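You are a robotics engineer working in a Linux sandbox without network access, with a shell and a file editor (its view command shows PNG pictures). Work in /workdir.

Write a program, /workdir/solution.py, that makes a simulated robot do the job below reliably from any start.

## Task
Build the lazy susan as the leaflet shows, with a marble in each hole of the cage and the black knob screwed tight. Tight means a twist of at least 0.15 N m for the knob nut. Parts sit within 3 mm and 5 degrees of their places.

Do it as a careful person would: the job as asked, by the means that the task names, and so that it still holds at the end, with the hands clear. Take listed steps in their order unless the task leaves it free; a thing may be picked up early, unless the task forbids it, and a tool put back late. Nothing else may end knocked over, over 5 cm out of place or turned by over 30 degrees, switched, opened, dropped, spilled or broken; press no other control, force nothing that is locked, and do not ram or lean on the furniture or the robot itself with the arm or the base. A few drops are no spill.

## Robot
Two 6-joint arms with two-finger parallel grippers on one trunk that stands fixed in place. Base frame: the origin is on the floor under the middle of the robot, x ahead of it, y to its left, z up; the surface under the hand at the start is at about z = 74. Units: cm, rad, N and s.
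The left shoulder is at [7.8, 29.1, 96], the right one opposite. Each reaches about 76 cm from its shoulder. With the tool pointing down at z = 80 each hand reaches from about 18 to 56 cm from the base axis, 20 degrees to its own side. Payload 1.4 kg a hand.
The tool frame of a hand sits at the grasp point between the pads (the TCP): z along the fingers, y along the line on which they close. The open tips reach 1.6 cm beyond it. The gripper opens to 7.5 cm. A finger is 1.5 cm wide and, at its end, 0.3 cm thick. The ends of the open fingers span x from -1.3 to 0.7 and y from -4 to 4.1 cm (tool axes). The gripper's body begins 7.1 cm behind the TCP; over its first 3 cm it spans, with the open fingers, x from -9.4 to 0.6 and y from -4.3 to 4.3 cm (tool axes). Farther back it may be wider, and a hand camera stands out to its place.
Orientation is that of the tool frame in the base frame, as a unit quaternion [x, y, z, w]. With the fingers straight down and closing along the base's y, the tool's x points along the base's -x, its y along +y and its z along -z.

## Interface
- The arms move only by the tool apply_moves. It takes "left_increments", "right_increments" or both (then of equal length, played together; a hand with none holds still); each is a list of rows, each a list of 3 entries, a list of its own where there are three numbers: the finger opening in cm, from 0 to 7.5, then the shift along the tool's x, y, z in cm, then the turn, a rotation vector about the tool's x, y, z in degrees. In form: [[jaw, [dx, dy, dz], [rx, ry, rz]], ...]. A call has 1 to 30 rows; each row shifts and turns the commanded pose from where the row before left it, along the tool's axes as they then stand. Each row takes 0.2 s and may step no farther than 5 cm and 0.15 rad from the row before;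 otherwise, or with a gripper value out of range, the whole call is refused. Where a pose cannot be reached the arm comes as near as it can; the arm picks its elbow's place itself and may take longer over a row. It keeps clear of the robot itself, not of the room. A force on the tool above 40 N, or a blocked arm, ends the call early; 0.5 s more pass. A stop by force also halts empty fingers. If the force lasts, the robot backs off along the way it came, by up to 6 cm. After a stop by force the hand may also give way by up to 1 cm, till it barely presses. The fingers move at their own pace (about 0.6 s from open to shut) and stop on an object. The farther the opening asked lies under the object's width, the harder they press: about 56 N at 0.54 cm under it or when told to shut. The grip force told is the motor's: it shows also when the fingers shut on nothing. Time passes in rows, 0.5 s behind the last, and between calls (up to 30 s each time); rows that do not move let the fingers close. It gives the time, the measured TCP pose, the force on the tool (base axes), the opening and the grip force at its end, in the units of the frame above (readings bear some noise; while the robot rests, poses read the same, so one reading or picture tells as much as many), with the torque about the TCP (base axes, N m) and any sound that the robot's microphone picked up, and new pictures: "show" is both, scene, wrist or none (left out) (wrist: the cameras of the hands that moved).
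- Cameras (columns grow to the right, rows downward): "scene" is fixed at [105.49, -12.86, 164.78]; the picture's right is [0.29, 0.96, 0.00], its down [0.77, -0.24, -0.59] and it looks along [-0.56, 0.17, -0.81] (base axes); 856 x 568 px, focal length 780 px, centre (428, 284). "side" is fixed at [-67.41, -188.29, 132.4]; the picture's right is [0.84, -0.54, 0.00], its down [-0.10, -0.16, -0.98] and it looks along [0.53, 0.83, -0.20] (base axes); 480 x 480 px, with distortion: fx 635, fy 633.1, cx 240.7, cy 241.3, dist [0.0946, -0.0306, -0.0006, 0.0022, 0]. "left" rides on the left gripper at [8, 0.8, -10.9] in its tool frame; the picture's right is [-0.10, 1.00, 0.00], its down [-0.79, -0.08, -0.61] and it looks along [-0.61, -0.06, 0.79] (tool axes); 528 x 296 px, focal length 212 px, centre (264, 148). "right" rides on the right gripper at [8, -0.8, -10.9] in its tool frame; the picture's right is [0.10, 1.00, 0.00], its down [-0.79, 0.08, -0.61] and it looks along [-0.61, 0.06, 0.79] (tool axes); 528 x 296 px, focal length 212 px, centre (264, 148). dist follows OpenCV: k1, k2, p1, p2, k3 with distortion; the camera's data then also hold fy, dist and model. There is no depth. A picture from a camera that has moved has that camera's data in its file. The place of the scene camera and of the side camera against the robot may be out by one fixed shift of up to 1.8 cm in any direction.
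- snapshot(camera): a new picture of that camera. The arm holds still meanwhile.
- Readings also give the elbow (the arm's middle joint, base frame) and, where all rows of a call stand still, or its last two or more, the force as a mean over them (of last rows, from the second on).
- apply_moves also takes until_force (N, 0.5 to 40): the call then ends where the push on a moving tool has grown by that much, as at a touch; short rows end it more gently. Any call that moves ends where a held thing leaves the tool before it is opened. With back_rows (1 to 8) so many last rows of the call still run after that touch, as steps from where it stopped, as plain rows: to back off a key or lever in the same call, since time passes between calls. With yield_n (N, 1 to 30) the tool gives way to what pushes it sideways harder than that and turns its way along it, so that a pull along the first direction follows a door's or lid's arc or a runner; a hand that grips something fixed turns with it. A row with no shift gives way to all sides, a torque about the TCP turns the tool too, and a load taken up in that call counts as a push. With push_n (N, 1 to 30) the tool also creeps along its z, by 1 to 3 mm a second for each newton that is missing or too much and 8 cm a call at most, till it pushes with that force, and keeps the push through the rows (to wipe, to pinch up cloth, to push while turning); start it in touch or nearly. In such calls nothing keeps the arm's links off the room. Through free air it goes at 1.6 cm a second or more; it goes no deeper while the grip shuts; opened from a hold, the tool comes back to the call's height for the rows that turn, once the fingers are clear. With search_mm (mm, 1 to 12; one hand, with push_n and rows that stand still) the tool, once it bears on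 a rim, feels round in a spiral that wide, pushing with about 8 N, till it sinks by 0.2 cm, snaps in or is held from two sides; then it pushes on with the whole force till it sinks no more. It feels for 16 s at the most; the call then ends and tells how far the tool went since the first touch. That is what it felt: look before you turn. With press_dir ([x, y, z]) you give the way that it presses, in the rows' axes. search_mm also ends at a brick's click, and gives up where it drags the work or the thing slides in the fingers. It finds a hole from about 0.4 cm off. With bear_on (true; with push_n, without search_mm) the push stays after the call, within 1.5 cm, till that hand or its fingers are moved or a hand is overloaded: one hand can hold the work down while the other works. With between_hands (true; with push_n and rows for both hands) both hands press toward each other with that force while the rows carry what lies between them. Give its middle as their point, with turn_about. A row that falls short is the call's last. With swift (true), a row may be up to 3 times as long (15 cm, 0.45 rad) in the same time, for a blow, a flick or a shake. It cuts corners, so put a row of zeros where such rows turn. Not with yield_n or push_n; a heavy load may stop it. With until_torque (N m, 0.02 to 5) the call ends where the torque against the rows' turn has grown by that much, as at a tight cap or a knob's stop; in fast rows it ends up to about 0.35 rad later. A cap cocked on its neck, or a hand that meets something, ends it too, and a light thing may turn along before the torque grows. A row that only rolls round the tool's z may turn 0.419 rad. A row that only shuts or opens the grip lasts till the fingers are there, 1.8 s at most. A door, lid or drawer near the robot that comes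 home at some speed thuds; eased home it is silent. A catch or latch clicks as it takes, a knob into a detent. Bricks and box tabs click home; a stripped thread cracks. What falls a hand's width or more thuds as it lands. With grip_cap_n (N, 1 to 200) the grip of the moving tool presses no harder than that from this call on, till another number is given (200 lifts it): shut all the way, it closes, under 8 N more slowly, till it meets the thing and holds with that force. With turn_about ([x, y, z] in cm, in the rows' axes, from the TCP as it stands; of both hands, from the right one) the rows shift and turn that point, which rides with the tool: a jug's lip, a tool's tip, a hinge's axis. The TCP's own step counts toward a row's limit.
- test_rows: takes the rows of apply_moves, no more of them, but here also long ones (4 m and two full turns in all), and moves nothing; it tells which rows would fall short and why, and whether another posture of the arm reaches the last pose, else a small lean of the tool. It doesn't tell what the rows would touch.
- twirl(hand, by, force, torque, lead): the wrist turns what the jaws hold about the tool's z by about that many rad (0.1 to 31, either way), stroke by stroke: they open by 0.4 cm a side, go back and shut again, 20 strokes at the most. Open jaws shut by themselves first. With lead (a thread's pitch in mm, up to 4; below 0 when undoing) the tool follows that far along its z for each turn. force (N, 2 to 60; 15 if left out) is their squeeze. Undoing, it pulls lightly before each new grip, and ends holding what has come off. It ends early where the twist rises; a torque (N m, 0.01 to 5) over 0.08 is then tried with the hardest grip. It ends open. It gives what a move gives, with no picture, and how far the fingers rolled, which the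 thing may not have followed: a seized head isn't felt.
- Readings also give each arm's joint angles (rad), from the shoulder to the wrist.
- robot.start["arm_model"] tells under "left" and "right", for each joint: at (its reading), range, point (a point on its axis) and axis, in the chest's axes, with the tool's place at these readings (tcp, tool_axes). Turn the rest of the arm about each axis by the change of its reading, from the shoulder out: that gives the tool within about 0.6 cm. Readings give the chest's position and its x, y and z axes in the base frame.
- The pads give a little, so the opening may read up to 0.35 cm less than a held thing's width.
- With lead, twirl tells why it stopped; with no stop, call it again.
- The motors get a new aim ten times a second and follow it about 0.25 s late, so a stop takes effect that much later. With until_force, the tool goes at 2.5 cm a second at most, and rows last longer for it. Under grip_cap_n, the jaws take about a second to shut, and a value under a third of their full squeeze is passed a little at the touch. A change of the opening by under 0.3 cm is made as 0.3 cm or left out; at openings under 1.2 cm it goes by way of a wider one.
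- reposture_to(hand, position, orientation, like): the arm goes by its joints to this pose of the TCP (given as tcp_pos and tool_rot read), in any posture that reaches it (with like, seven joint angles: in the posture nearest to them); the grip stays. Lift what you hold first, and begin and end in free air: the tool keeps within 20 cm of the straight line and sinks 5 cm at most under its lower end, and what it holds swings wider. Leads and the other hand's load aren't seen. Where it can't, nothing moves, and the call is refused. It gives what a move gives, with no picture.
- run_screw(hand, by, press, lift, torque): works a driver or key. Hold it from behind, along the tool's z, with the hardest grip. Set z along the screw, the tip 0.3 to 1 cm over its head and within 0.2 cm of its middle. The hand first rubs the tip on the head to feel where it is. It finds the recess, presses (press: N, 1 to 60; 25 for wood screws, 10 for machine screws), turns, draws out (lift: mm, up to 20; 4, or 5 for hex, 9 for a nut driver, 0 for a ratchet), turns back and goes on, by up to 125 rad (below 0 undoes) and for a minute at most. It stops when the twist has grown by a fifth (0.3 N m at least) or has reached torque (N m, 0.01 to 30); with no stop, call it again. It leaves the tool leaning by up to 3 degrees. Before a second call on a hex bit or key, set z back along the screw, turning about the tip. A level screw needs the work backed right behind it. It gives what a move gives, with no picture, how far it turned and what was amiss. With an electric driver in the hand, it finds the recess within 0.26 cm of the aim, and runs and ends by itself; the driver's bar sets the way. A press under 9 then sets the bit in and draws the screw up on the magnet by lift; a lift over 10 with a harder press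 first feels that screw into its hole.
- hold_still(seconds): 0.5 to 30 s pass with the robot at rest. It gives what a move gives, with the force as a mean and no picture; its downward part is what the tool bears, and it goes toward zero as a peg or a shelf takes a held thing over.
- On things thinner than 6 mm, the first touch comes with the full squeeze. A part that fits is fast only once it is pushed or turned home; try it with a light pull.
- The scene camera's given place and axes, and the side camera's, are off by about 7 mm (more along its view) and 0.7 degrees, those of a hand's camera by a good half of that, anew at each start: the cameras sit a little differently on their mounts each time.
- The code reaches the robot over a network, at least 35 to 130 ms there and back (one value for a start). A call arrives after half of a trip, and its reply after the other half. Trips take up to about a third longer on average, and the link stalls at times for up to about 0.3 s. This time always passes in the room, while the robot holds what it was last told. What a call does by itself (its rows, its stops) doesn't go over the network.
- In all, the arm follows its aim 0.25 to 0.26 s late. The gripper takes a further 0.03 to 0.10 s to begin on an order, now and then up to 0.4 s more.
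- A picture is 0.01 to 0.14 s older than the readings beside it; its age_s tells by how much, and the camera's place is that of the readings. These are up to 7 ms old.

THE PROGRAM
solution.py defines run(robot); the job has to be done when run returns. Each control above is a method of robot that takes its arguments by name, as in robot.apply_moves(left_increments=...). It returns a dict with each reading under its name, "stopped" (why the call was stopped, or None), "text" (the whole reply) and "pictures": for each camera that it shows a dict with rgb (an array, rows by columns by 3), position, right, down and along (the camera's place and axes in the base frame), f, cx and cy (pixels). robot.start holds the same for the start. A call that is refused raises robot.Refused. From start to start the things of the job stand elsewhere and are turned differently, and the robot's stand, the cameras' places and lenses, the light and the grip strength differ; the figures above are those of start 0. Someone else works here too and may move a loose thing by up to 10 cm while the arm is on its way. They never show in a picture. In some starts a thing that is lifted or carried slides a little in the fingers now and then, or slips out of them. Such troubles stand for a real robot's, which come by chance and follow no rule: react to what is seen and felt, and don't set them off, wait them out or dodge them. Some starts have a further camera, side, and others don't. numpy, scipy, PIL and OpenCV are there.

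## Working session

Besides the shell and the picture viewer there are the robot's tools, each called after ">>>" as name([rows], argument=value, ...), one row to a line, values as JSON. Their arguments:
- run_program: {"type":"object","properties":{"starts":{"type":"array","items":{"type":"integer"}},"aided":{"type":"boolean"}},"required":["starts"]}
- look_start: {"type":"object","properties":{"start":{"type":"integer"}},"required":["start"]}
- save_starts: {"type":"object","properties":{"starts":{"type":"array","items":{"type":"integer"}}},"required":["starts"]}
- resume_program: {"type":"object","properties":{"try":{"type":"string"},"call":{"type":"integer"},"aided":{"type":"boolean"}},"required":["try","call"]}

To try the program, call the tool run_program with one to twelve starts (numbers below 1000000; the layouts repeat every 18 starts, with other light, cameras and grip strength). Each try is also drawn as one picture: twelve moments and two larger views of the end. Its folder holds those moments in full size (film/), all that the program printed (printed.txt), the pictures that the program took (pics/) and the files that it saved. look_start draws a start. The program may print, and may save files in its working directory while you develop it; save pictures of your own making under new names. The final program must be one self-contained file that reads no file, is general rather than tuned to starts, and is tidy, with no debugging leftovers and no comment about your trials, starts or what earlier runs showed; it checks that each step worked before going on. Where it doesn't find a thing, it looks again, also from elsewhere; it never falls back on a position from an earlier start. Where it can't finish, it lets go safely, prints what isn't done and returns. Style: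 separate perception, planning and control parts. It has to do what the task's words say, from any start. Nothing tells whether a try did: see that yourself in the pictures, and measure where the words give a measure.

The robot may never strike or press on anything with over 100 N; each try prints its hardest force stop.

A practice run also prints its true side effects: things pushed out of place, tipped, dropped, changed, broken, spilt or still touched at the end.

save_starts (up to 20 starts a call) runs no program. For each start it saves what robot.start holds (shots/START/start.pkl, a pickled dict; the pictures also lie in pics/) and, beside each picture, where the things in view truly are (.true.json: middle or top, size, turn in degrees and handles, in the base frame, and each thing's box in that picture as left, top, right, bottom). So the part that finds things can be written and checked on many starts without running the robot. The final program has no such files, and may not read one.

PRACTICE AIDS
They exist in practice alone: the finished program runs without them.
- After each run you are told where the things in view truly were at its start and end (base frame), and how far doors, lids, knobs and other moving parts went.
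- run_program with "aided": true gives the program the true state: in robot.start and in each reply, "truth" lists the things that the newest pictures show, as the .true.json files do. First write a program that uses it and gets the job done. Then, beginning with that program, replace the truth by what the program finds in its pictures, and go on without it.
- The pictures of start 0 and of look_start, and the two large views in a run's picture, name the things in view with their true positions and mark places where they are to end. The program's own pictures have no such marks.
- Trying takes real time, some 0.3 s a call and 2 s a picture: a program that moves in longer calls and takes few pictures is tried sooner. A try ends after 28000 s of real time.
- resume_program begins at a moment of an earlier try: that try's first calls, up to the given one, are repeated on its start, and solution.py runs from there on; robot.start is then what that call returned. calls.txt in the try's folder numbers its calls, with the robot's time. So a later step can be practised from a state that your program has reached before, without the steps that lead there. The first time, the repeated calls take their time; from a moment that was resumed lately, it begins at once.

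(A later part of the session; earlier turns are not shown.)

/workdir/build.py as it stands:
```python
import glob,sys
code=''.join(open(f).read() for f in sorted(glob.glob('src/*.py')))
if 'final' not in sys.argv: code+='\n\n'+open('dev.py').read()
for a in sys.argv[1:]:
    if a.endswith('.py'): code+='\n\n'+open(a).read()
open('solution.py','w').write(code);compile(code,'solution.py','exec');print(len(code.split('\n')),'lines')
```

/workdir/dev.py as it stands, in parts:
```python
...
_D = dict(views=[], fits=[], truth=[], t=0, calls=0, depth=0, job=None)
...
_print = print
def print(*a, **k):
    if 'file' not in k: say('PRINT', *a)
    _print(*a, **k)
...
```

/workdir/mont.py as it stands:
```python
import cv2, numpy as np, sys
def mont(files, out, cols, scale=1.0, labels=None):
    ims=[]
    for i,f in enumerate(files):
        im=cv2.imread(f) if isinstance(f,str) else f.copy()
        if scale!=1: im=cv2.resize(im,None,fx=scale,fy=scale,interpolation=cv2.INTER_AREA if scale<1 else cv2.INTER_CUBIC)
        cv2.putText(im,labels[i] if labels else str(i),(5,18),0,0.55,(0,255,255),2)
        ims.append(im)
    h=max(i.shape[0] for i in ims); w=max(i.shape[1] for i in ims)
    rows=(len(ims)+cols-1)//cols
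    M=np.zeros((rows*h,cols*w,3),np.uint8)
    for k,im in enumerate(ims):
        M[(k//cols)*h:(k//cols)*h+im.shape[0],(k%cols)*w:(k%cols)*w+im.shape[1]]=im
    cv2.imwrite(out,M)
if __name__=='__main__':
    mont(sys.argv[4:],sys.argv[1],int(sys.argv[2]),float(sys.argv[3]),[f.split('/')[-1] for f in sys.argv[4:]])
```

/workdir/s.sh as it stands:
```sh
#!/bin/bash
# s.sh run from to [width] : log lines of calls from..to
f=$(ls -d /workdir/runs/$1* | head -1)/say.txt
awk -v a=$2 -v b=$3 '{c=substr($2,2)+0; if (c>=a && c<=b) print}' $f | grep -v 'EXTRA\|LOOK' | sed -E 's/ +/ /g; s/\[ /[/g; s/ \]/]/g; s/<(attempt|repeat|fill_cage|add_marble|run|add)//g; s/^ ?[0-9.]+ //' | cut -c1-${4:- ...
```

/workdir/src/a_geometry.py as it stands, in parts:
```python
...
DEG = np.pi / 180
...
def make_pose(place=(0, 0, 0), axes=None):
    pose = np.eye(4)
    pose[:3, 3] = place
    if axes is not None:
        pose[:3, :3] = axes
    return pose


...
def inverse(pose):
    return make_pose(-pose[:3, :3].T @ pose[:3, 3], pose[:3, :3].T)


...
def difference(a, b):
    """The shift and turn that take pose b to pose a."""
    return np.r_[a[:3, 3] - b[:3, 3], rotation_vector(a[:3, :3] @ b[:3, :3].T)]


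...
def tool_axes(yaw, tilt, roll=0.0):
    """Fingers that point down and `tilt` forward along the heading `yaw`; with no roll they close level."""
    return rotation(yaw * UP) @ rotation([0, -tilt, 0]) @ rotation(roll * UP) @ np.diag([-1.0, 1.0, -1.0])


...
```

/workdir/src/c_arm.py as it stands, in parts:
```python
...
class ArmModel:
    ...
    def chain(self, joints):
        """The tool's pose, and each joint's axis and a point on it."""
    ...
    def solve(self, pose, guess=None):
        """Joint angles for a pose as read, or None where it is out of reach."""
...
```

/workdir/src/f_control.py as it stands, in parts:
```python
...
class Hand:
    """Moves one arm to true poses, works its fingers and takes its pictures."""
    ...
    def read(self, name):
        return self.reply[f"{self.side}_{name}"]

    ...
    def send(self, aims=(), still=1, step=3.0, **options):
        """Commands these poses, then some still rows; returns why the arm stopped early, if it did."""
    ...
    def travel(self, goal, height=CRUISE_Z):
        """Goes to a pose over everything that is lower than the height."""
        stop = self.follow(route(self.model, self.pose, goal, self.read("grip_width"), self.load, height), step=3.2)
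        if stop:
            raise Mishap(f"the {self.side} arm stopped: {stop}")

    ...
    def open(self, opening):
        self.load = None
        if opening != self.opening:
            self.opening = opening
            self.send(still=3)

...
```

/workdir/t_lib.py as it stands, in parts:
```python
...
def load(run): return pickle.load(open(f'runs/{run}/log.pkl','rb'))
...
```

View /workdir/v/lv.png

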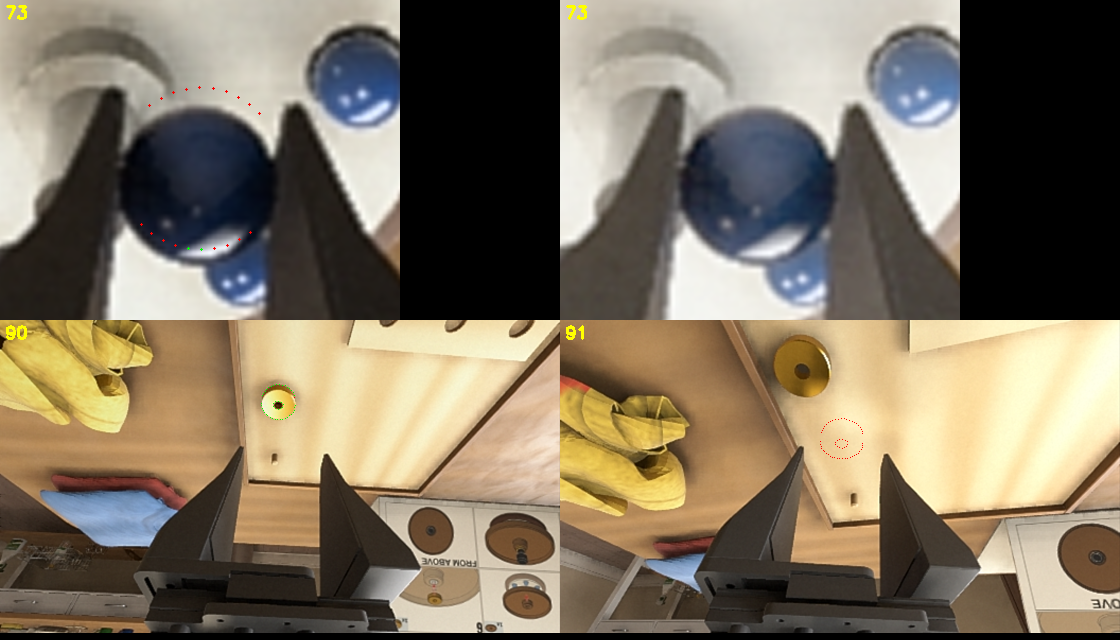

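```bash
cd /workdir && ./s.sh 018_start1 168 192 170 | sed 's/ \. r / /; s/sd \[[^]]*\] //'| cut -c1-150; ./s.sh 018_start2 170 193 170 | sed 's/ \. r / /; s/sd \[[^]]*\] //'| grep -v advance| cut -c1-150
```

```text
c168 look<look<go_over_stack n 1 p [29.77 -6.75 87.52] yt 44 23 lag [0.04 0.74 -0.47] F [3. 4.3 0.] Tz -0.08 w 7.5 
c168 FIT 47 find_again assembly [30.19 -5.95 74.15] sup 0.97 err [-0.4 -0.46 0.15] tilt 0/0.2 0.0s
c169 . l look<look<preview n 1 p [27.16 27.19 96.79] yt -77 22 lag [0.1 0.12 -0.15] F [-0.4 -0.3 0.6] Tz 0.05 w 7.5 
c169 FIT 48 find_again assembly [30.1 -6.43 73.98] sup 1.00 err [-0.5 -0.94 -0.02] tilt 0/0.1 0.0s
c170 open<inspect<fetch n 3 p [29.77 -6.72 87.52] yt 44 23 lag [0.05 0.77 -0.46] F [3.9 3.7 0.1] Tz -0.07 w 6.0 
c171 travel<inspect<fetch n 18 p [57.64 -39.52 87.98] yt -9 28 lag [0.51 1.17 1.68] F [0.6 -0.7 2.1] Tz 0.07 w 6.0 
c172 look<look<inspect n 1 p [57.64 -39.52 87.96] yt -9 28 lag [0.51 1.17 1.66] F [-0.5 -0.3 1.8] Tz 0.07 w 6.0 
c172 FIT 49 find_again cage [61.28 -40.7 74.75] sup 0.95 err [-0.72 -0.69 0.15] tilt 0/0.3 0.1s
c173 move<grasp<fetch n 7 p [59.58 -40.68 80.23] yt -11 24 lag [0.57 0.84 1.68] F [-10.2 2.7 0.8] Tz 0.06 w 6.0 
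c174 look<look<grasp n 1 p [59.59 -40.69 80.23] yt -11 24 lag [0.58 0.83 1.68] F [-10.1 2.8 0.] Tz 0.03 w 6.0 
c174 FIT 50 recognise cage [61.33 -40.94 74.77] sup 0.93 err [-0.67 -0.94 0.17] tilt 0/0.1 0.1s
c175 settle<grasp<fetch n 2 p [59.53 -40.63 79.76] yt -11 23 lag [0.34 0.84 1.66] F [-8.7 1.5 1.6] Tz 0.03 w 6.0 
c176 advance<grasp<fetch n 4 p [59.96 -40.75 79.22] yt -11 24 lag [0.32 0.79 1.81] F [-10.3 3.6 1.9] Tz -0.02 w 6.0 
c177 advance<grasp<fetch n 4 p [60.3 -40.81 78.47] yt -11 24 lag [0.3 0.73 1.78] F [-11.6 3.2 1.5] Tz -0.06 w 6.0 
c178 advance<grasp<fetch n 4 p [60.6 -40.92 77.73] yt -11 24 lag [0.26 0.64 1.77] F [-10.7 1.9 2.] Tz -0.08 w 6.0 
c179 advance<grasp<fetch n 3 p [61.01 -40.92 77.23] yt -11 24 lag [0.39 0.61 1.83] F [-11.4 2.8 2.9] Tz -0.01 w 6.0 
c180 shut<grasp<fetch n 3 p [61.03 -40.87 77.23] yt -11 24 lag [0.41 0.66 1.83] F [7.5 -2. 4.8] Tz -0.1 w 3.66 
c181 move<fetch n 6 p [61.05 -40.68 78.94] yt -11 24 lag [0.43 0.85 1.04] F [8.4 -2.3 -3.7] Tz -0.02 w 3.66 
c182 travel<line_up<thread n 21 p [29.44 -6.48 86.51] yt 46 21 lag [-0.17 0.54 -0.5] F [3.9 3. -2.] Tz 0.1 w 3.66 
c183 . l look<look<line_up n 1 p [27.15 27.18 96.79] yt -78 22 lag [0.09 0.11 -0.15] F [0. -0.3 -0.1] Tz 0.02 w 7.5 
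c183 FIT 51 find_again assembly [30.01 -6.5 73.97] sup 0.99 err [-0.58 -1.02 -0.03] tilt 0/0.3 0.0s
c184 look<look<line_up n 1 p [29.44 -6.49 86.51] yt 46 21 lag [-0.17 0.53 -0.5] F [4.2 3.6 -1.7] Tz 0.07 w 3.66 
c184 FIT 52 measure_load cage [29.52 -6.33 84.04] sup 0.89 err [-0.43 -0.51 0.24] tilt 4/3.5 moved [-0.01 0. -0.01] [-0.11 -0.13 -0.03] 0.1s
c185 settle<thread n 3 p [29.97 -6.18 87.33] yt 45 24 lag [-0.19 0.55 -0.55] F [5.2 2.5 -1.5] Tz 0.09 w 3.66 
c186 advance<thread n 3 p [30.01 -6.06 87.01] yt 45 24 lag [-0.18 0.67 -0.36] F [1.7 -0.3 1.6] Tz 0.07 w 3.66 
c187 advance<thread n 3 p [30. -6.23 86.55] yt 45 24 lag [-0.19 0.58 -0.32] F [0. -1. 1.7] Tz 0.07 w 3.66 
c188 advance<thread n 3 p [29.85 -6.2 86.07] yt 45 24 lag [-0.34 0.58 -0.3] F [0.3 -0.2 1.8] Tz 0.08 w 3.66 
c189 advance<thread n 3 p [29.98 -6.15 85.43] yt 45 24 lag [-0.32 0.61 -0.45] F [-1.2 -1.8 0.3] Tz 0.05 w 3.66 
c190 advance<thread n 3 p [30.09 -6.14 85.] yt 45 24 lag [-0.23 0.64 -0.38] F [0.5 -0.6 2.3] Tz 0.03 w 3.63 
c191 advance<thread n 3 p [30.13 -6.27 84.43] yt 45 24 lag [-0.14 0.54 -0.45] F [-0.7 0. 0.6] Tz 0.04 w 3.63 
c192 settle<thread n 2 p [29.94 -6.23 84.39] yt 45 24 lag [-0.19 0.49 -0.52] F [2.3 1.9 -0.4] Tz 0.03 w 3.63 
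c170 travel<go_over_stack<preview n 6 p [29.22 -0.01 87.75] yt 52 23 lag [0.04 -0.23 -0.07] F [5. 5.5 0.2] Tz 0.06 w 7.5 
c171 look<look<go_over_stack n 1 p [29.23 0.02 87.71] yt 52 23 lag [0.05 -0.2 -0.11] F [4.4 5.3 -0.4] Tz 0.07 w 7.5 
c171 FIT 47 find_again assembly [29.77 0.65 74.16] sup 0.92 err [0.3 -0.78 0.16] tilt 0/0.4 0.0s
c172 . l look<look<preview n 1 p [26.97 34.02 97.] yt -60 22 lag [-0.02 0.09 -0.02] F [0.3 -1. 0.3] Tz 0.01 w 7.46 
c172 FIT 48 find_again assembly [29.76 0.16 73.91] sup 1.00 err [0.26 -1.27 -0.09] tilt 0/0.3 0.0s
c173 open<inspect<fetch n 3 p [29.23 0.04 87.72] yt 52 23 lag [0.05 -0.18 -0.1] F [1.5 -0.2 -2.3] Tz -0.01 w 6.01 
c174 travel<inspect<fetch n 18 p [58.39 -30.24 86.22] yt 0 25 lag [0.15 0.01 0.26] F [-3.3 -0.6 1.6] Tz 0.07 w 6.01 
c175 look<look<inspect n 1 p [58.39 -30.24 86.21] yt 0 25 lag [0.15 0.01 0.25] F [-3.6 -1.8 2.7] Tz 0.09 w 6.01 
c175 FIT 49 find_again cage [62.61 -30.67 74.66] sup 1.00 err [0.61 -0.67 0.06] tilt 0/0.1 0.1s
c176 move<grasp<fetch n 7 p [60.48 -30.45 79.99] yt -1 24 lag [-0.18 0.21 0.13] F [-10.2 0.1 1.1] Tz 0.09 w 6.01 
c177 look<look<grasp n 1 p [60.5 -30.45 80.] yt -1 24 lag [-0.16 0.21 0.14] F [-10.3 0.2 1.4] Tz 0.1 w 6.01 
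c177 FIT 50 recognise cage [62.7 -30.8 74.72] sup 0.96 err [0.7 -0.81 0.12] tilt 0/0.1 0.1s
c178 settle<grasp<fetch n 2 p [61.52 -30.82 79.81] yt -1 24 lag [0.25 0.17 0.23] F [2. 0.7 0.9] Tz 0.03 w 6.01 
c179 settle<grasp<fetch n 2 p [60.63 -30.81 79.02] yt -1 23 lag [-0.24 0.15 -0.46] F [11.2 -0.2 -2.8] Tz 0.02 w 6.01 
c180 settle<grasp<fetch n 2 p [61.21 -30.88 79.66] yt -1 24 lag [-0.12 0.06 -0.53] F [1. 0.6 -3.2] Tz -0.06 w 6.01 
c187 ease<grasp<fetch n 2 p [62.15 -30.82 77.14] yt -1 24 lag [-0.24 -0.02 0.15] F [-12.8 -0.2 4.5] Tz -0.02 w 6.01 
c188 shut<grasp<fetch n 3 p [62.33 -30.79 77.17] yt -1 24 lag [-0.06 0.02 0.17] F [-8. 0.4 3.9] Tz -0.03 w 3.72 
c189 move<fetch n 6 p [62.16 -30.8 78.74] yt -1 23 lag [-0.23 0.01 -0.75] F [0.8 -0.2 -4.1] Tz -0.04 w 3.72 
c190 travel<line_up<thread n 21 p [29.7 0.28 88.77] yt 53 24 lag [-0.14 -0. 0.01] F [-3.6 -4.8 -1.9] Tz 0.09 w 3.72 
c191 . l look<look<line_up n 1 p [26.98 34.01 97.] yt -60 22 lag [-0.02 0.08 -0.02] F [1.1 -0.2 -0.7] Tz 0.08 w 7.46 
c191 FIT 51 find_again assembly [29.81 0.11 73.84] sup 1.00 err [0.31 -1.32 -0.16] tilt 0/0.4 0.0s
c192 look<look<line_up n 1 p [29.71 0.29 88.78] yt 53 24 lag [-0.13 0.01 0.02] F [-3.8 -4.7 -2.] Tz 0.09 w 3.72 
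c192 FIT 52 measure_load cage [29.97 0.72 86.3] sup 0.92 err [0.38 -1. 0.2] tilt 1/1.0 moved [-0.08 0.02 0.08] [-0.37 0.09 0.] 0.1s
c193 settle<thread n 3 p [29.47 -0.09 87.39] yt 52 23 lag [-0.23 -0.26 -0.03] F [-1.2 -2.3 1.2] Tz 0.1 w 3.72 
```

```bash
cd /workdir && ./s.sh 018_start1 216 226 170 | sed 's/ \. r / /; s/sd \[[^]]*\] //'| cut -c1-130; ./s.sh 018_start1 64 66 170 | grep -v FIT| cut -c1-130; echo; ./s.sh 018_start1 484 497 170 | sed 's/ \. r / /; s/sd \[[^]]*\] //'| cut -c1-150; echo; ./s.sh 018_start2 508 527 170 | sed 's/ \. r / /; s/sd \[[^]]*\] //'| cut -c1-150
```

```text
c216 advance<thread n 2 p [29.95 -6.21 84.42] yt 45 25 lag [-1.63 -1.52 -1.13] F [-3.3 -2.6 -1.4] Tz -0.07 w 3.63 
c217 advance<thread n 2 p [30. -6.21 84.22] yt 45 25 lag [-1.61 -1.55 -1.08] F [-0.1 0.1 0.5] Tz -0.02 w 3.63 
c218 advance<thread n 2 p [29.98 -6.25 83.99] yt 45 25 lag [-1.62 -1.59 -1.06] F [-1.2 0. 2.8] Tz -0.05 w 3.63 
c219 advance<thread n 2 p [29.93 -6.27 83.74] yt 45 26 lag [-1.69 -1.66 -1.06] F [-0.7 -0.7 1.1] Tz -0.04 w 3.63 
c220 advance<thread n 2 p [29.98 -6.25 83.49] yt 45 26 lag [-1.67 -1.7 -1.06] F [-0.4 0.2 1.3] Tz -0.04 w 3.63 
c221 advance<thread n 2 p [29.92 -6.2 83.24] yt 45 26 lag [-1.75 -1.69 -1.06] F [0.1 -0.2 2.2] Tz -0.06 w 3.63 
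c222 advance<press_home n 3 p [29.89 -6.17 82.92] yt 45 26 lag [-1.79 -1.66 -0.88] F [-2.1 -2.6 10.2] Tz -0.05 w 3.63 
c223 advance<press_home n 3 p [29.89 -6.22 82.53] yt 45 26 lag [-1.81 -1.69 -0.77] F [-3.3 -3.9 16.6] Tz -0.06 w 3.63 
c224 advance<press_home n 3 p [29.97 -6.27 82.05] yt 45 26 lag [-1.75 -1.77 -0.75] F [-2.4 -2.3 16.1] Tz -0.09 w 3.63 
c225 advance<press_home n 3 p [29.98 -6.3 81.58] yt 45 25 lag [-1.71 -1.85 -0.72] F [-4.9 -3.8 16.4] Tz -0.1 w 3.63 
c226 advance<press_home n 3 p [29.96 -6.27 81.13] yt 45 26 lag [-1.69 -1.89 -0.67] F [-3. -3. 16.3] Tz -0.13 w 3.63 
c64 . r look<look<calibrate n 1 p [22.01 -9.72 90.88] yt 54 25 lag [-0.16 -0.04 -0.08] F [-0.9 -3.9 -0.8] Tz 0.06 w 7.5 
c65 . r travel<calibrate<learn_site n 7 p [21.42 -15.74 88.99] yt 44 32 lag [0.06 0.33 0.15] F [1.6 0.9 1.3] Tz -0.06 w 7.5 right 
c66 . r look<look<calibrate n 1 p [21.44 -15.53 89.01] yt 44 32 lag [0.08 0.54 0.18] F [0.4 2.3 1.6] Tz -0.06 w 7.5 

c484 advance<thread n 3 p [29.81 -6.52 86.02] yt 44 24 lag [-1.35 -1.43 -0.88] F [1. 0. 2.] Tz 0.04 w 3.06 
c485 advance<thread n 2 p [29.8 -6.56 85.76] yt 44 24 lag [-1.36 -1.51 -0.95] F [-1.5 -1.3 0.6] Tz -0.02 w 3.06 
c486 settle<thread n 2 p [29.8 -6.56 85.74] yt 44 24 lag [-1.38 -1.61 -1.02] F [-1.4 -1.8 1.5] Tz -0.01 w 3.06 
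c487 settle<thread n 2 p [30.21 -6.03 85.86] yt 45 24 lag [-0.98 -1.18 -0.95] F [-4.1 -4.4 -0.8] Tz -0.08 w 3.06 
c488 settle<thread n 2 p [29.89 -6.38 85.82] yt 45 24 lag [-0.91 -1.1 -0.95] F [3.6 4.6 -1.5] Tz -0.04 w 3.06 
c489 settle<thread n 2 p [29.77 -6.43 85.74] yt 45 24 lag [-0.95 -1.06 -1.02] F [3.1 3.2 -1.1] Tz -0.03 w 3.06 
c490 settle<thread n 2 p [29.68 -6.45 85.85] yt 45 24 lag [-1.08 -1.06 -0.97] F [4.2 3.8 -1.] Tz -0.06 w 3.06 
c491 advance<thread n 2 p [29.58 -6.69 85.67] yt 45 23 lag [-1.27 -1.29 -0.91] F [2.3 2.3 -0.4] Tz -0.02 w 3.06 
c492 advance<thread n 2 p [29.5 -6.61 85.41] yt 45 23 lag [-1.52 -1.37 -0.92] F [-2.1 -4.4 1.2] Tz -0.02 w 3.06 
c493 advance<thread n 2 p [29.6 -6.67 85.35] yt 45 23 lag [-1.62 -1.53 -0.73] F [0. 0.4 11.8] Tz 0.03 w 3.06 
c494 ease<thread n 2 p [29.62 -6.64 85.43] yt 45 24 lag [-1.6 -1.51 -0.9] F [1.3 1.1 4.1] Tz 0.02 w 3.06 
c495 feel_for_hole<thread n 1 p [29.8 -6.28 83.2] yt 45 24 lag [-1.43 -1.14 -3.11] F [-1.2 -1.4 4.5] Tz -0.02 w 3.0 the right tool went since the firs
c496 feel_for_hole<thread n 1 p [29.8 -6.28 83.21] yt 45 24 lag [0. 0.01 0.01] F [-0.3 -1.2 2.] Tz -0.01 w 3.0 
c497 advance<press_home n 2 p [29.79 -6.3 83.15] yt 45 24 lag [-0.01 -0.01 0.19] F [-1.6 -2. 8.2] Tz -0.03 w 3.0 

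c508 move<fetch<screw_knob n 6 p [26.68 -33.78 79.96] yt -40 0 lag [0.03 -0.24 -0.68] F [0.8 -0.7 -4.] Tz -0.02 w 3.41 
c509 travel<go_over_stack<line_up n 23 p [30.06 0.75 89.29] yt 87 0 lag [0.04 -0.23 -0.49] F [-4.9 -6.7 -1.3] Tz -0.06 w 3.41 
c510 look<look<go_over_stack n 1 p [30.06 0.75 89.29] yt 87 0 lag [0.04 -0.23 -0.49] F [-4.1 -7. -0.8] Tz -0.06 w 3.41 
c510 FIT 92 find_again assembly [29.98 0.61 74.02] sup 0.79 err [0.37 -0.93 0.02] tilt 0/0.4 0.0s
c510 FIT 92 measure_load knob [30.06 0.81 85.89] sup 0.61 err [0.35 -1.09 0.34] tilt 0/0.2 moved [-0.04 0.03 -0.29] [-0.41 0.17 -0.] 0.0s
c511 settle<thread<screw_knob n 3 p [29.89 0.42 88.18] yt 88 0 lag [-0.06 -0.25 -0.52] F [2.8 4.2 0.7] Tz -0.05 w 3.41 
c512 advance<thread<screw_knob n 3 p [29.94 0.28 87.61] yt 88 0 lag [-0.07 -0.4 -0.6] F [4.3 7.3 -0.1] Tz -0.03 w 3.41 
c513 advance<thread<screw_knob n 2 p [30.01 0.43 87.51] yt 88 1 lag [-0.03 -0.37 -0.48] F [-2.2 -1.3 -1.1] Tz -0.04 w 3.41 
c514 advance<thread<screw_knob n 2 p [30.03 0.43 87.43] yt 88 1 lag [0.02 -0.38 -0.44] F [1.9 4.3 0.7] Tz -0.03 w 3.41 
c515 settle<thread<screw_knob n 2 p [30.03 0.44 87.43] yt 88 1 lag [0.08 -0.39 -0.37] F [0.6 1.6 0.6] Tz -0.07 w 3.41 
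c516 settle<thread<screw_knob n 2 p [30.02 0.49 87.4] yt 88 1 lag [0.13 -0.36 -0.34] F [-5.4 -7.1 -1.2] Tz -0.05 w 3.41 
c517 settle<thread<screw_knob n 2 p [29.97 0.52 87.41] yt 88 1 lag [0.13 -0.29 -0.29] F [-0.7 -0.4 -0.2] Tz -0.02 w 3.41 
c518 settle<thread<screw_knob n 2 p [29.99 0.5 87.4] yt 88 1 lag [0.15 -0.24 -0.26] F [-0.5 0.2 1.4] Tz 0.0 w 3.41 
c519 advance<thread<screw_knob n 2 p [29.94 0.49 87.19] yt 88 1 lag [0.11 -0.23 -0.22] F [-0.1 -0.1 3.] Tz 0.06 w 3.41 
c520 advance<thread<screw_knob n 2 p [29.95 0.37 86.89] yt 88 1 lag [0.09 -0.32 -0.27] F [-0.1 -0.2 1.7] Tz 0.04 w 3.41 
c521 advance<thread<screw_knob n 2 p [29.94 0.38 86.83] yt 88 1 lag [0.06 -0.37 -0.08] F [0.7 0.6 6.9] Tz 0.01 w 3.41 
c522 advance<thread<screw_knob n 2 p [29.94 0.36 86.8] yt 88 0 lag [0.04 -0.44 0.14] F [4.1 5.4 10.8] Tz 0.01 w 3.41 
c523 ease<thread<screw_knob n 2 p [29.96 0.38 86.81] yt 88 1 lag [0.06 -0.42 -0.07] F [-3.1 -5.3 4.1] Tz -0.01 w 3.41 
c524 feel_for_hole<thread<screw_knob n 1 p [30.1 0.12 86.5] yt 84 3 lag [0.18 -0.66 -0.42] F [0.1 8.4 9.7] Tz -0.07 w 3.37 the right tool went since t
c525 feel_for_hole<thread<screw_knob n 1 p [30.1 0.13 86.51] yt 84 3 lag [0. 0. 0.01] F [0. 8.2 9.5] Tz -0.08 w 3.37 
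c526 stroke<screw_knob n 8 p [30.01 0.19 86.48] yt 49 3 lag [0.04 0.06 -0.02] F [1.4 6.6 9.9] Tz 0.09 w 3.37 
c527 stroke<screw_knob n 8 p [29.9 0.27 86.46] yt 12 3 lag [0.07 0.1 -0.05] F [2.9 4.3 7.4] Tz 0.07 w 3.37 
```

```bash
cd /workdir
cat > j1.py <<'EOF'
def run(robot):
    rng = np.random.default_rng(1)
    class J: hands = []
    _D['job'] = J
    out = []
    h = Hand(robot, 'right'); M = h.model
    for place, yaw, tilt in (((31, -5, 88), 45, 24), ((34, 2, 88), 50, 2)):
        h.travel(make_pose(place, tool_axes(yaw * DEG, tilt * DEG)))
        h.send()
        q0 = M.solve(h.aim, h.joints); off = inverse(M.chain(q0)[0]) @ h.aim
        c = np.zeros(6); d = rng.choice([-1, 1], 6)
        for k in range(130):
            d = np.where(rng.random(6) < 0.13, -d, d); d = np.where(abs(c) > 1.5 * DEG, -np.sign(c), d)
            c = c + d * rng.choice([0, 0.03, 0.06, 0.1, 0.1, 0.2, 0.4], 6) * DEG * [1, 1, 1, 1.5, 1.5, 1.5]
            h.send([M.chain(q0 + c)[0] @ off], still=1)
            out.append(dict(cmd=q0 + c, q=h.joints, reading=h.reading, aim=h.aim, F=h.read('ft_force'), T=h.read('torque'), t=h.reply['time_s'], k=k))
    pickle.dump(out, open('j.pkl', 'wb')); _print(list(h.reply), h.reply['right_joint angles'], h.reply['right_tool_rot'])
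EOF
python build.py j1.py
```

```text
1659 lines
```

>>> run_program(starts=[1,2], aided=true)

```text
start 1: the program ran to its end; ended at 280 s after 264 calls; force stops 0; side effects: none; picture: runs/019_start1/film.png
truly, at the start (base frame, cm): turntable base middle [57.0, -15.5, 78.8], turned -13.0 degrees; bush middle [65.5, -52.0, 77.3], turned -90.0 degrees; marble cage middle [62.0, -40.0, 75.6], turned -90.0 degrees; marble middle [46.5, -34.7, 76.2], turned 140.0 degrees; marble middle [50.5, -39.8, 75.9], turned 180.0 degrees; marble middle [26.8, -47.5, 75.1], turned -53.0 degrees; marble middle [39.6, -31.2, 75.1], turned 158.0 degrees; marble middle [27.0, -34.2, 75.1], turned 49.0 degrees; marble middle [45.6, -46.5, 76.2], turned 98.0 degrees; turntable top middle [54.4, 12.7, 76.2], turned -94.0 degrees; thick washer middle [58.0, -52.0, 75.0], turned -90.0 degrees; knob nut middle [41.5, -57.1, 76.0], turned 119.0 degrees; turntable tray middle [54.4, 12.7, 74.7], turned -94.0 degrees; marble tray middle [56.5, -43.5, 75.0], turned -90.0 degrees; yellow t-shirt middle [51.7, -73.7, 76.3], its own corners (two of the hem, then the upper outer ends) [[53.7, -82.5, 74.2], [59.6, -75.5, 75.5], [60.5, -68.1, 75.1], [41.6, -77.1, 74.1]], the middle of its top edge [55.0, -62.9, 75.4], 24% lying open
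truly, at the end (base frame, cm): turntable base middle [57.0, -15.5, 78.8], turned -13.0 degrees; bush middle [65.5, -52.0, 77.3], turned -90.0 degrees; marble cage middle [62.0, -40.0, 75.6], turned -90.0 degrees; marble middle [46.5, -34.7, 76.2], turned 140.0 degrees; marble middle [50.5, -39.8, 75.9], turned 180.0 degrees; marble middle [26.8, -47.5, 75.1], turned -53.0 degrees; marble middle [39.6, -31.2, 75.1], turned 158.0 degrees; marble middle [27.0, -34.2, 75.1], turned 49.0 degrees; marble middle [45.6, -46.5, 76.2], turned 98.0 degrees; turntable top middle [54.4, 12.7, 76.2], turned -94.0 degrees; thick washer middle [58.0, -52.0, 75.0], turned -90.0 degrees; knob nut middle [41.5, -57.1, 76.0], turned 119.0 degrees; turntable tray middle [54.4, 12.7, 74.7], turned -94.0 degrees; marble tray middle [56.5, -43.5, 75.0], turned -90.0 degrees
['stopped', 'text', 'time_s', 'left_tcp_pos', 'left_tool_rot', 'left_ft_force', 'left_torque', 'left_grip_width', 'left_gripper_force', 'left_joint angles', 'left_elbow', 'right_tcp_pos', 'right_tool_rot', 'right_ft_force', 'right_torque', 'right_grip_width', 'right_gripper_force', 'right_joint angles', 'right_elbow', "right joints allow a turn about the tool's z of", 'chest position', 'chest axes', 'truth', 'pictures'] [0.784, 0.091, 0.0, 2.147, 0.548, 1.616, -0.01] [-0.377, 0.909, 0.047, 0.172]

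start 2: the program ran to its end; ended at 256 s after 264 calls; force stops 0; side effects: none; picture: runs/019_start2/film.png
truly, at the start (base frame, cm): turntable base middle [54.6, -2.6, 78.8], turned 75.0 degrees; bush middle [65.5, -42.0, 77.3], turned -90.0 degrees; marble cage middle [62.0, -30.0, 75.6], turned -90.0 degrees; marble middle [50.5, -29.8, 75.9], turned 26.0 degrees; marble middle [34.3, -21.1, 75.1], turned 138.0 degrees; marble middle [44.0, -36.3, 76.2], turned -2.0 degrees; marble middle [45.7, -25.0, 75.9], turned 180.0 degrees; marble middle [45.7, -29.8, 75.9], turned 60.0 degrees; marble middle [43.9, -42.3, 75.7], turned -169.0 degrees; turntable top middle [54.3, 26.8, 76.2], turned -84.0 degrees; thick washer middle [58.0, -42.0, 75.0], turned -90.0 degrees; knob nut middle [25.7, -32.9, 76.0], turned -84.0 degrees; turntable tray middle [54.3, 26.8, 74.7], turned -84.0 degrees; yellow t-shirt middle [51.7, -63.7, 76.3], its own corners (two of the hem, then the upper outer ends) [[53.7, -72.5, 74.2], [59.6, -65.5, 75.5], [60.5, -58.1, 75.1], [41.6, -67.1, 74.1]], the middle of its top edge [55.0, -52.9, 75.4], 24% lying open; marble tray middle [56.5, -33.5, 75.0], turned -90.0 degrees
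truly, at the end (base frame, cm): turntable base middle [54.6, -2.6, 78.8], turned 75.0 degrees; bush middle [65.5, -42.0, 77.3], turned -90.0 degrees; marble cage middle [62.0, -30.0, 75.6], turned -90.0 degrees; marble middle [50.5, -29.8, 75.9], turned 26.0 degrees; marble middle [34.3, -21.1, 75.1], turned 138.0 degrees; marble middle [44.0, -36.3, 76.2], turned -2.0 degrees; marble middle [45.7, -25.0, 75.9], turned 180.0 degrees; marble middle [45.7, -29.8, 75.9], turned 60.0 degrees; marble middle [43.9, -42.3, 75.7], turned -169.0 degrees; turntable top middle [54.3, 26.8, 76.2], turned -84.0 degrees; thick washer middle [58.0, -42.0, 75.0], turned -90.0 degrees; knob nut middle [25.7, -32.9, 76.0], turned -84.0 degrees; turntable tray middle [54.3, 26.8, 74.7], turned -84.0 degrees; marble tray middle [56.5, -33.5, 75.0], turned -90.0 degrees
['stopped', 'text', 'time_s', 'left_tcp_pos', 'left_tool_rot', 'left_ft_force', 'left_torque', 'left_grip_width', 'left_gripper_force', 'left_joint angles', 'left_elbow', 'right_tcp_pos', 'right_tool_rot', 'right_ft_force', 'right_torque', 'right_grip_width', 'right_gripper_force', 'right_joint angles', 'right_elbow', "right joints allow a turn about the tool's z of", 'chest position', 'chest axes', 'truth', 'pictures'] [0.817, 0.374, 0.0, 1.766, 0.745, 1.588, -0.003] [-0.395, 0.91, 0.043, 0.121]
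```

```bash
cd /workdir && cat > pj.py <<'EOF'
import pickle,numpy as np,cv2,sys
def plot(series,w=640,h=190,title=''):
    im=np.full((h,w,3),255,np.uint8);al=np.concatenate(series);lo,hi=al.min(),al.max()
    for y in np.arange(np.ceil(lo*2)/2,hi,.5): cv2.line(im,(0,int(h-8-(y-lo)/(hi-lo)*(h-16))),(w,int(h-8-(y-lo)/(hi-lo)*(h-16))),(225,225,225))
    for s,c in zip(series,[(200,0,0),(0,0,220),(0,150,0)]):
        p=np.c_[np.arange(len(s))/len(s)*w,h-8-(s-lo)/(hi-lo)*(h-16)].astype(np.int32);cv2.polylines(im,[p],False,c,1,cv2.LINE_AA)
    cv2.putText(im,title,(4,14),0,.45,(0,0,0));return im
if __name__=='__main__':
    cols=[]
    for run,sl in ((sys.argv[1],slice(0,130)),(sys.argv[2],slice(130,260))):
        o=pickle.load(open(f'runs/{run}/j.pkl','rb'))[sl];c=np.degrees([e['cmd'] for e in o]);q=np.degrees([e['q'] for e in o])
        cols.append(np.concatenate([plot([c[:,j]-c[0,j],q[:,j]-c[0,j]],title=f'{run} j{j} (grid .5deg; blue cmd, red read)') for j in range(6)]))
    cv2.imwrite('v/pj.png',np.concatenate(cols,1))
EOF
python pj.py 019_start1 019_start2
```

```text
(no output)
```

View /workdir/v/pj.png

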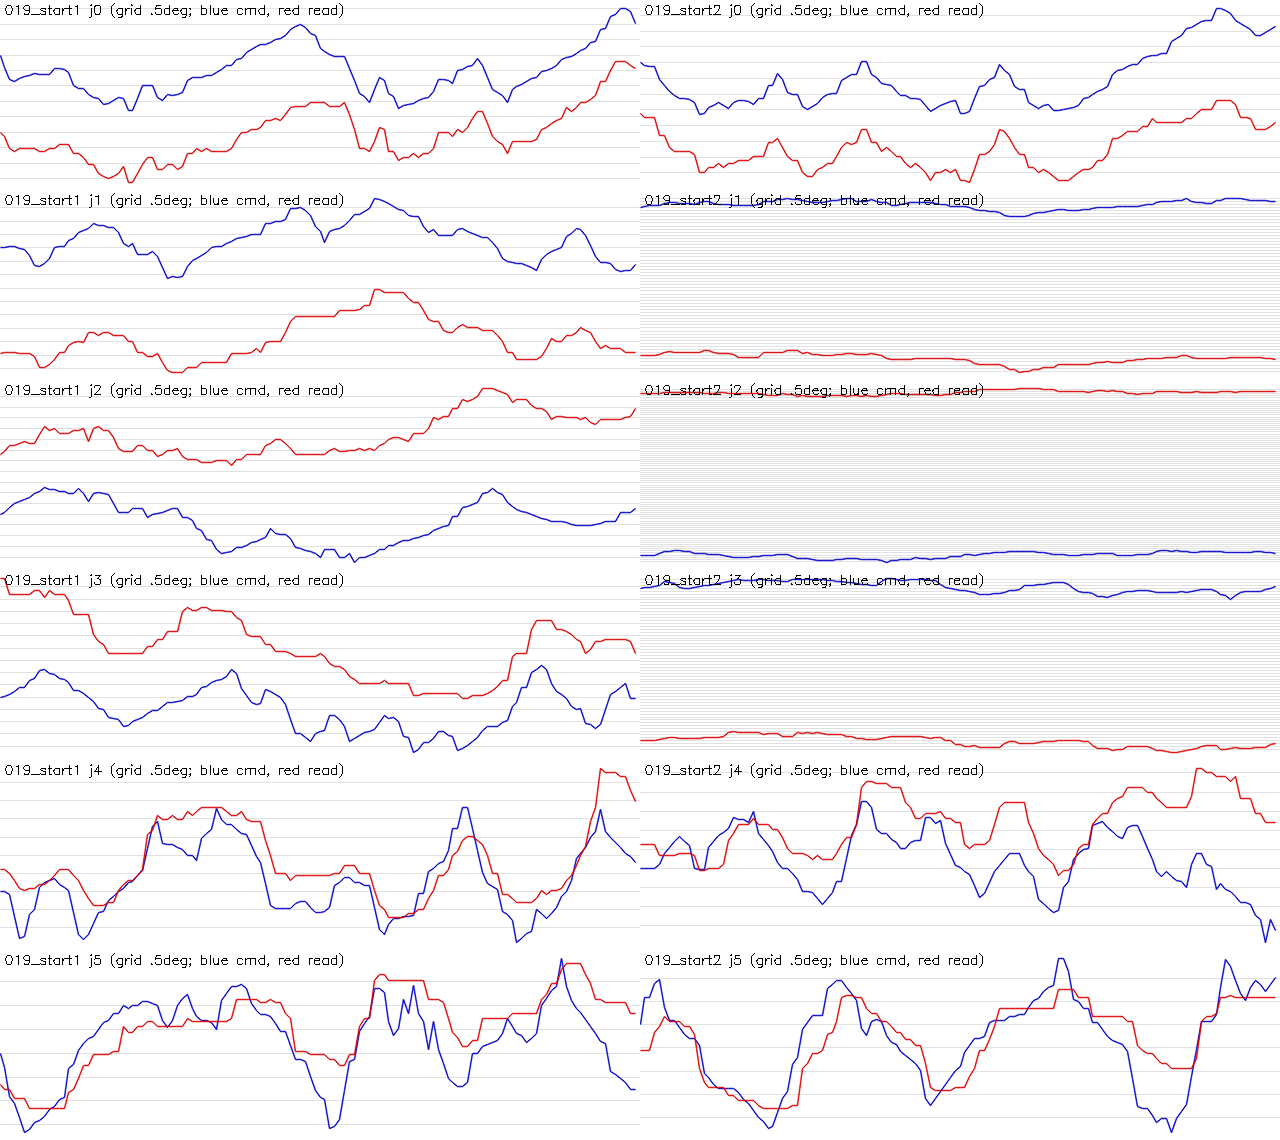

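```bash
cd /workdir && ./s.sh 019_start2 1 300 | awk 'NR<5 || NR%22==0 || (NR>130&&NR<137)' | cut -c1-200
```

```text
(no output)
```

```bash
cd /workdir && wc -l runs/019_start2/say.txt; python - <<'EOF'
from lv import *
for run in ('019_start1','019_start2'):
    o=pickle.load(open(f'runs/{run}/j.pkl','rb'))
    for k in (0,1,40,80,129,130,131,200,259):
        e=o[k];d=difference(e['reading'],e['aim']);print(k,e['reading'][:3,3],d[:3],d[3:]/DEG,np.degrees(e['q']-e['cmd']),np.linalg.det(e['aim'][:3,:3]))
EOF
```

```text
0 runs/019_start2/say.txt
0 [29.59 -8.61 88.17] [-1.1  -3.41  0.4 ] [-3.19  2.22 -2.12] [-2.51 -3.94  2.8   4.86  0.6  -0.65] 0.9999999999999998
1 [29.61 -8.65 88.15] [-1.21 -3.2   0.45] [-2.98  2.18 -2.  ] [-2.23 -3.91  2.82  4.82  0.6  -0.47] 0.9999999999999997
40 [30.56 -8.58 88.66] [-0.86 -3.22  0.34] [-2.75  1.13 -2.71] [-2.32 -4.08  3.24  3.44  1.35 -0.11] 0.999999999999999
80 [30.12 -7.78 86.9 ] [-1.68 -2.86 -0.77] [-2.01  2.7  -2.86] [-1.81 -3.19  5.04  1.41  0.03  1.15] 0.999999999999999
129 [29.06 -8.01 87.34] [-1.36 -3.   -0.66] [-2.97  1.59 -3.53] [-1.48 -3.25  4.64  1.83  1.68  1.6 ] 0.9999999999999979
130 [29.17 -8.09 87.32] [ -6.29 -13.04  -1.3 ] [  8.84 -12.58  -9.22] [ -5.12 -45.28  72.07 -41.84   4.04   3.37] 0.9999999999999974
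131 [29.16 -8.09 87.32] [ -6.3  -12.98  -1.2 ] [  8.92 -12.86  -8.63] [ -5.02 -45.48  72.17 -41.99   4.04   2.77] 0.9999999999999974
200 [29.92 -8.78 88.1 ] [ -6.12 -13.78  -0.79] [  7.78 -12.98  -7.91] [ -6.06 -46.12  71.51 -40.05   4.09   0.93] 0.9999999999999969
259 [28.95 -8.26 87.79] [ -5.15 -13.87  -0.05] [  8.38 -15.48  -7.91] [ -5.64 -47.29  71.78 -41.1    6.25   1.07] 0.9999999999999977
0 [30.83 -5.   87.68] [ 0.14  0.2  -0.09] [ 0.18 -0.11  0.33] [-0.07  0.48 -0.26 -0.51 -0.22 -0.39] 1.0000000000000016
1 [30.97 -5.27 87.57] [ 0.15  0.18 -0.13] [ 0.29 -0.05  0.09] [-0.13  0.45 -0.02 -0.56 -0.22 -0.09] 1.0000000000000016
40 [31.52 -5.4  88.35] [ 0.1  -0.04  0.03] [-0.09 -0.29 -0.13] [ 0.07 -0.05  0.06 -0.16  0.42  0.04] 1.0000000000000018
80 [31.81 -4.98 87.56] [ 0.01 -0.06 -0.11] [-0.05  0.25 -0.36] [-0.11  0.2   0.03 -0.02  0.02  0.33] 1.0000000000000022
129 [30.37 -5.08 88.02] [-0.05 -0.07  0.02] [-0.33 -0.19 -0.33] [ 0.11 -0.09  0.09  0.12  0.58  0.38] 1.0000000000000022
130 [31.58 -2.75 87.93] [-2.57 -4.77 -0.02] [ 8.47 -8.49 -1.06] [ -1.62 -23.99  37.97 -25.96   0.62  -0.56] 1.0000000000000022
131 [31.62 -2.79 87.93] [-2.52 -4.76  0.08] [ 8.64 -8.83 -0.47] [ -1.63 -24.19  38.07 -26.11   0.62  -1.16] 1.0000000000000022
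200 [32.33 -3.21 88.37] [-2.36 -5.3   0.21] [ 8.01 -9.4  -2.13] [ -2.21 -24.89  38.61 -26.07   1.3   -0.3 ] 1.0000000000000009
259 [31.78 -2.93 88.09] [-1.06 -5.58  0.88] [  8.62 -11.5   -2.88] [ -3.05 -25.61  38.26 -26.72   2.83  -0.44] 1.0000000000000009
```

```bash
cd /workdir && python - <<'EOF'
from pj import *
o=pickle.load(open('runs/019_start2/j.pkl','rb'))[:130];c=np.degrees([e['cmd'] for e in o]);q=np.degrees([e['q'] for e in o])
cv2.imwrite('v/pj.png',np.concatenate([plot([c[:,j]-c[0,j],q[:,j]-c[0,j]],w=1300,title=f'j{j} (grid .5deg; blue cmd, red read)') for j in range(6)]))
np.set_printoptions(precision=2,suppress=True,linewidth=200)
print((q-c).std(0),np.diff([e['t'] for e in o]).mean())
EOF
```

```text
[0.11 0.19 0.16 0.38 0.43 0.44] 0.9620155038759689
```

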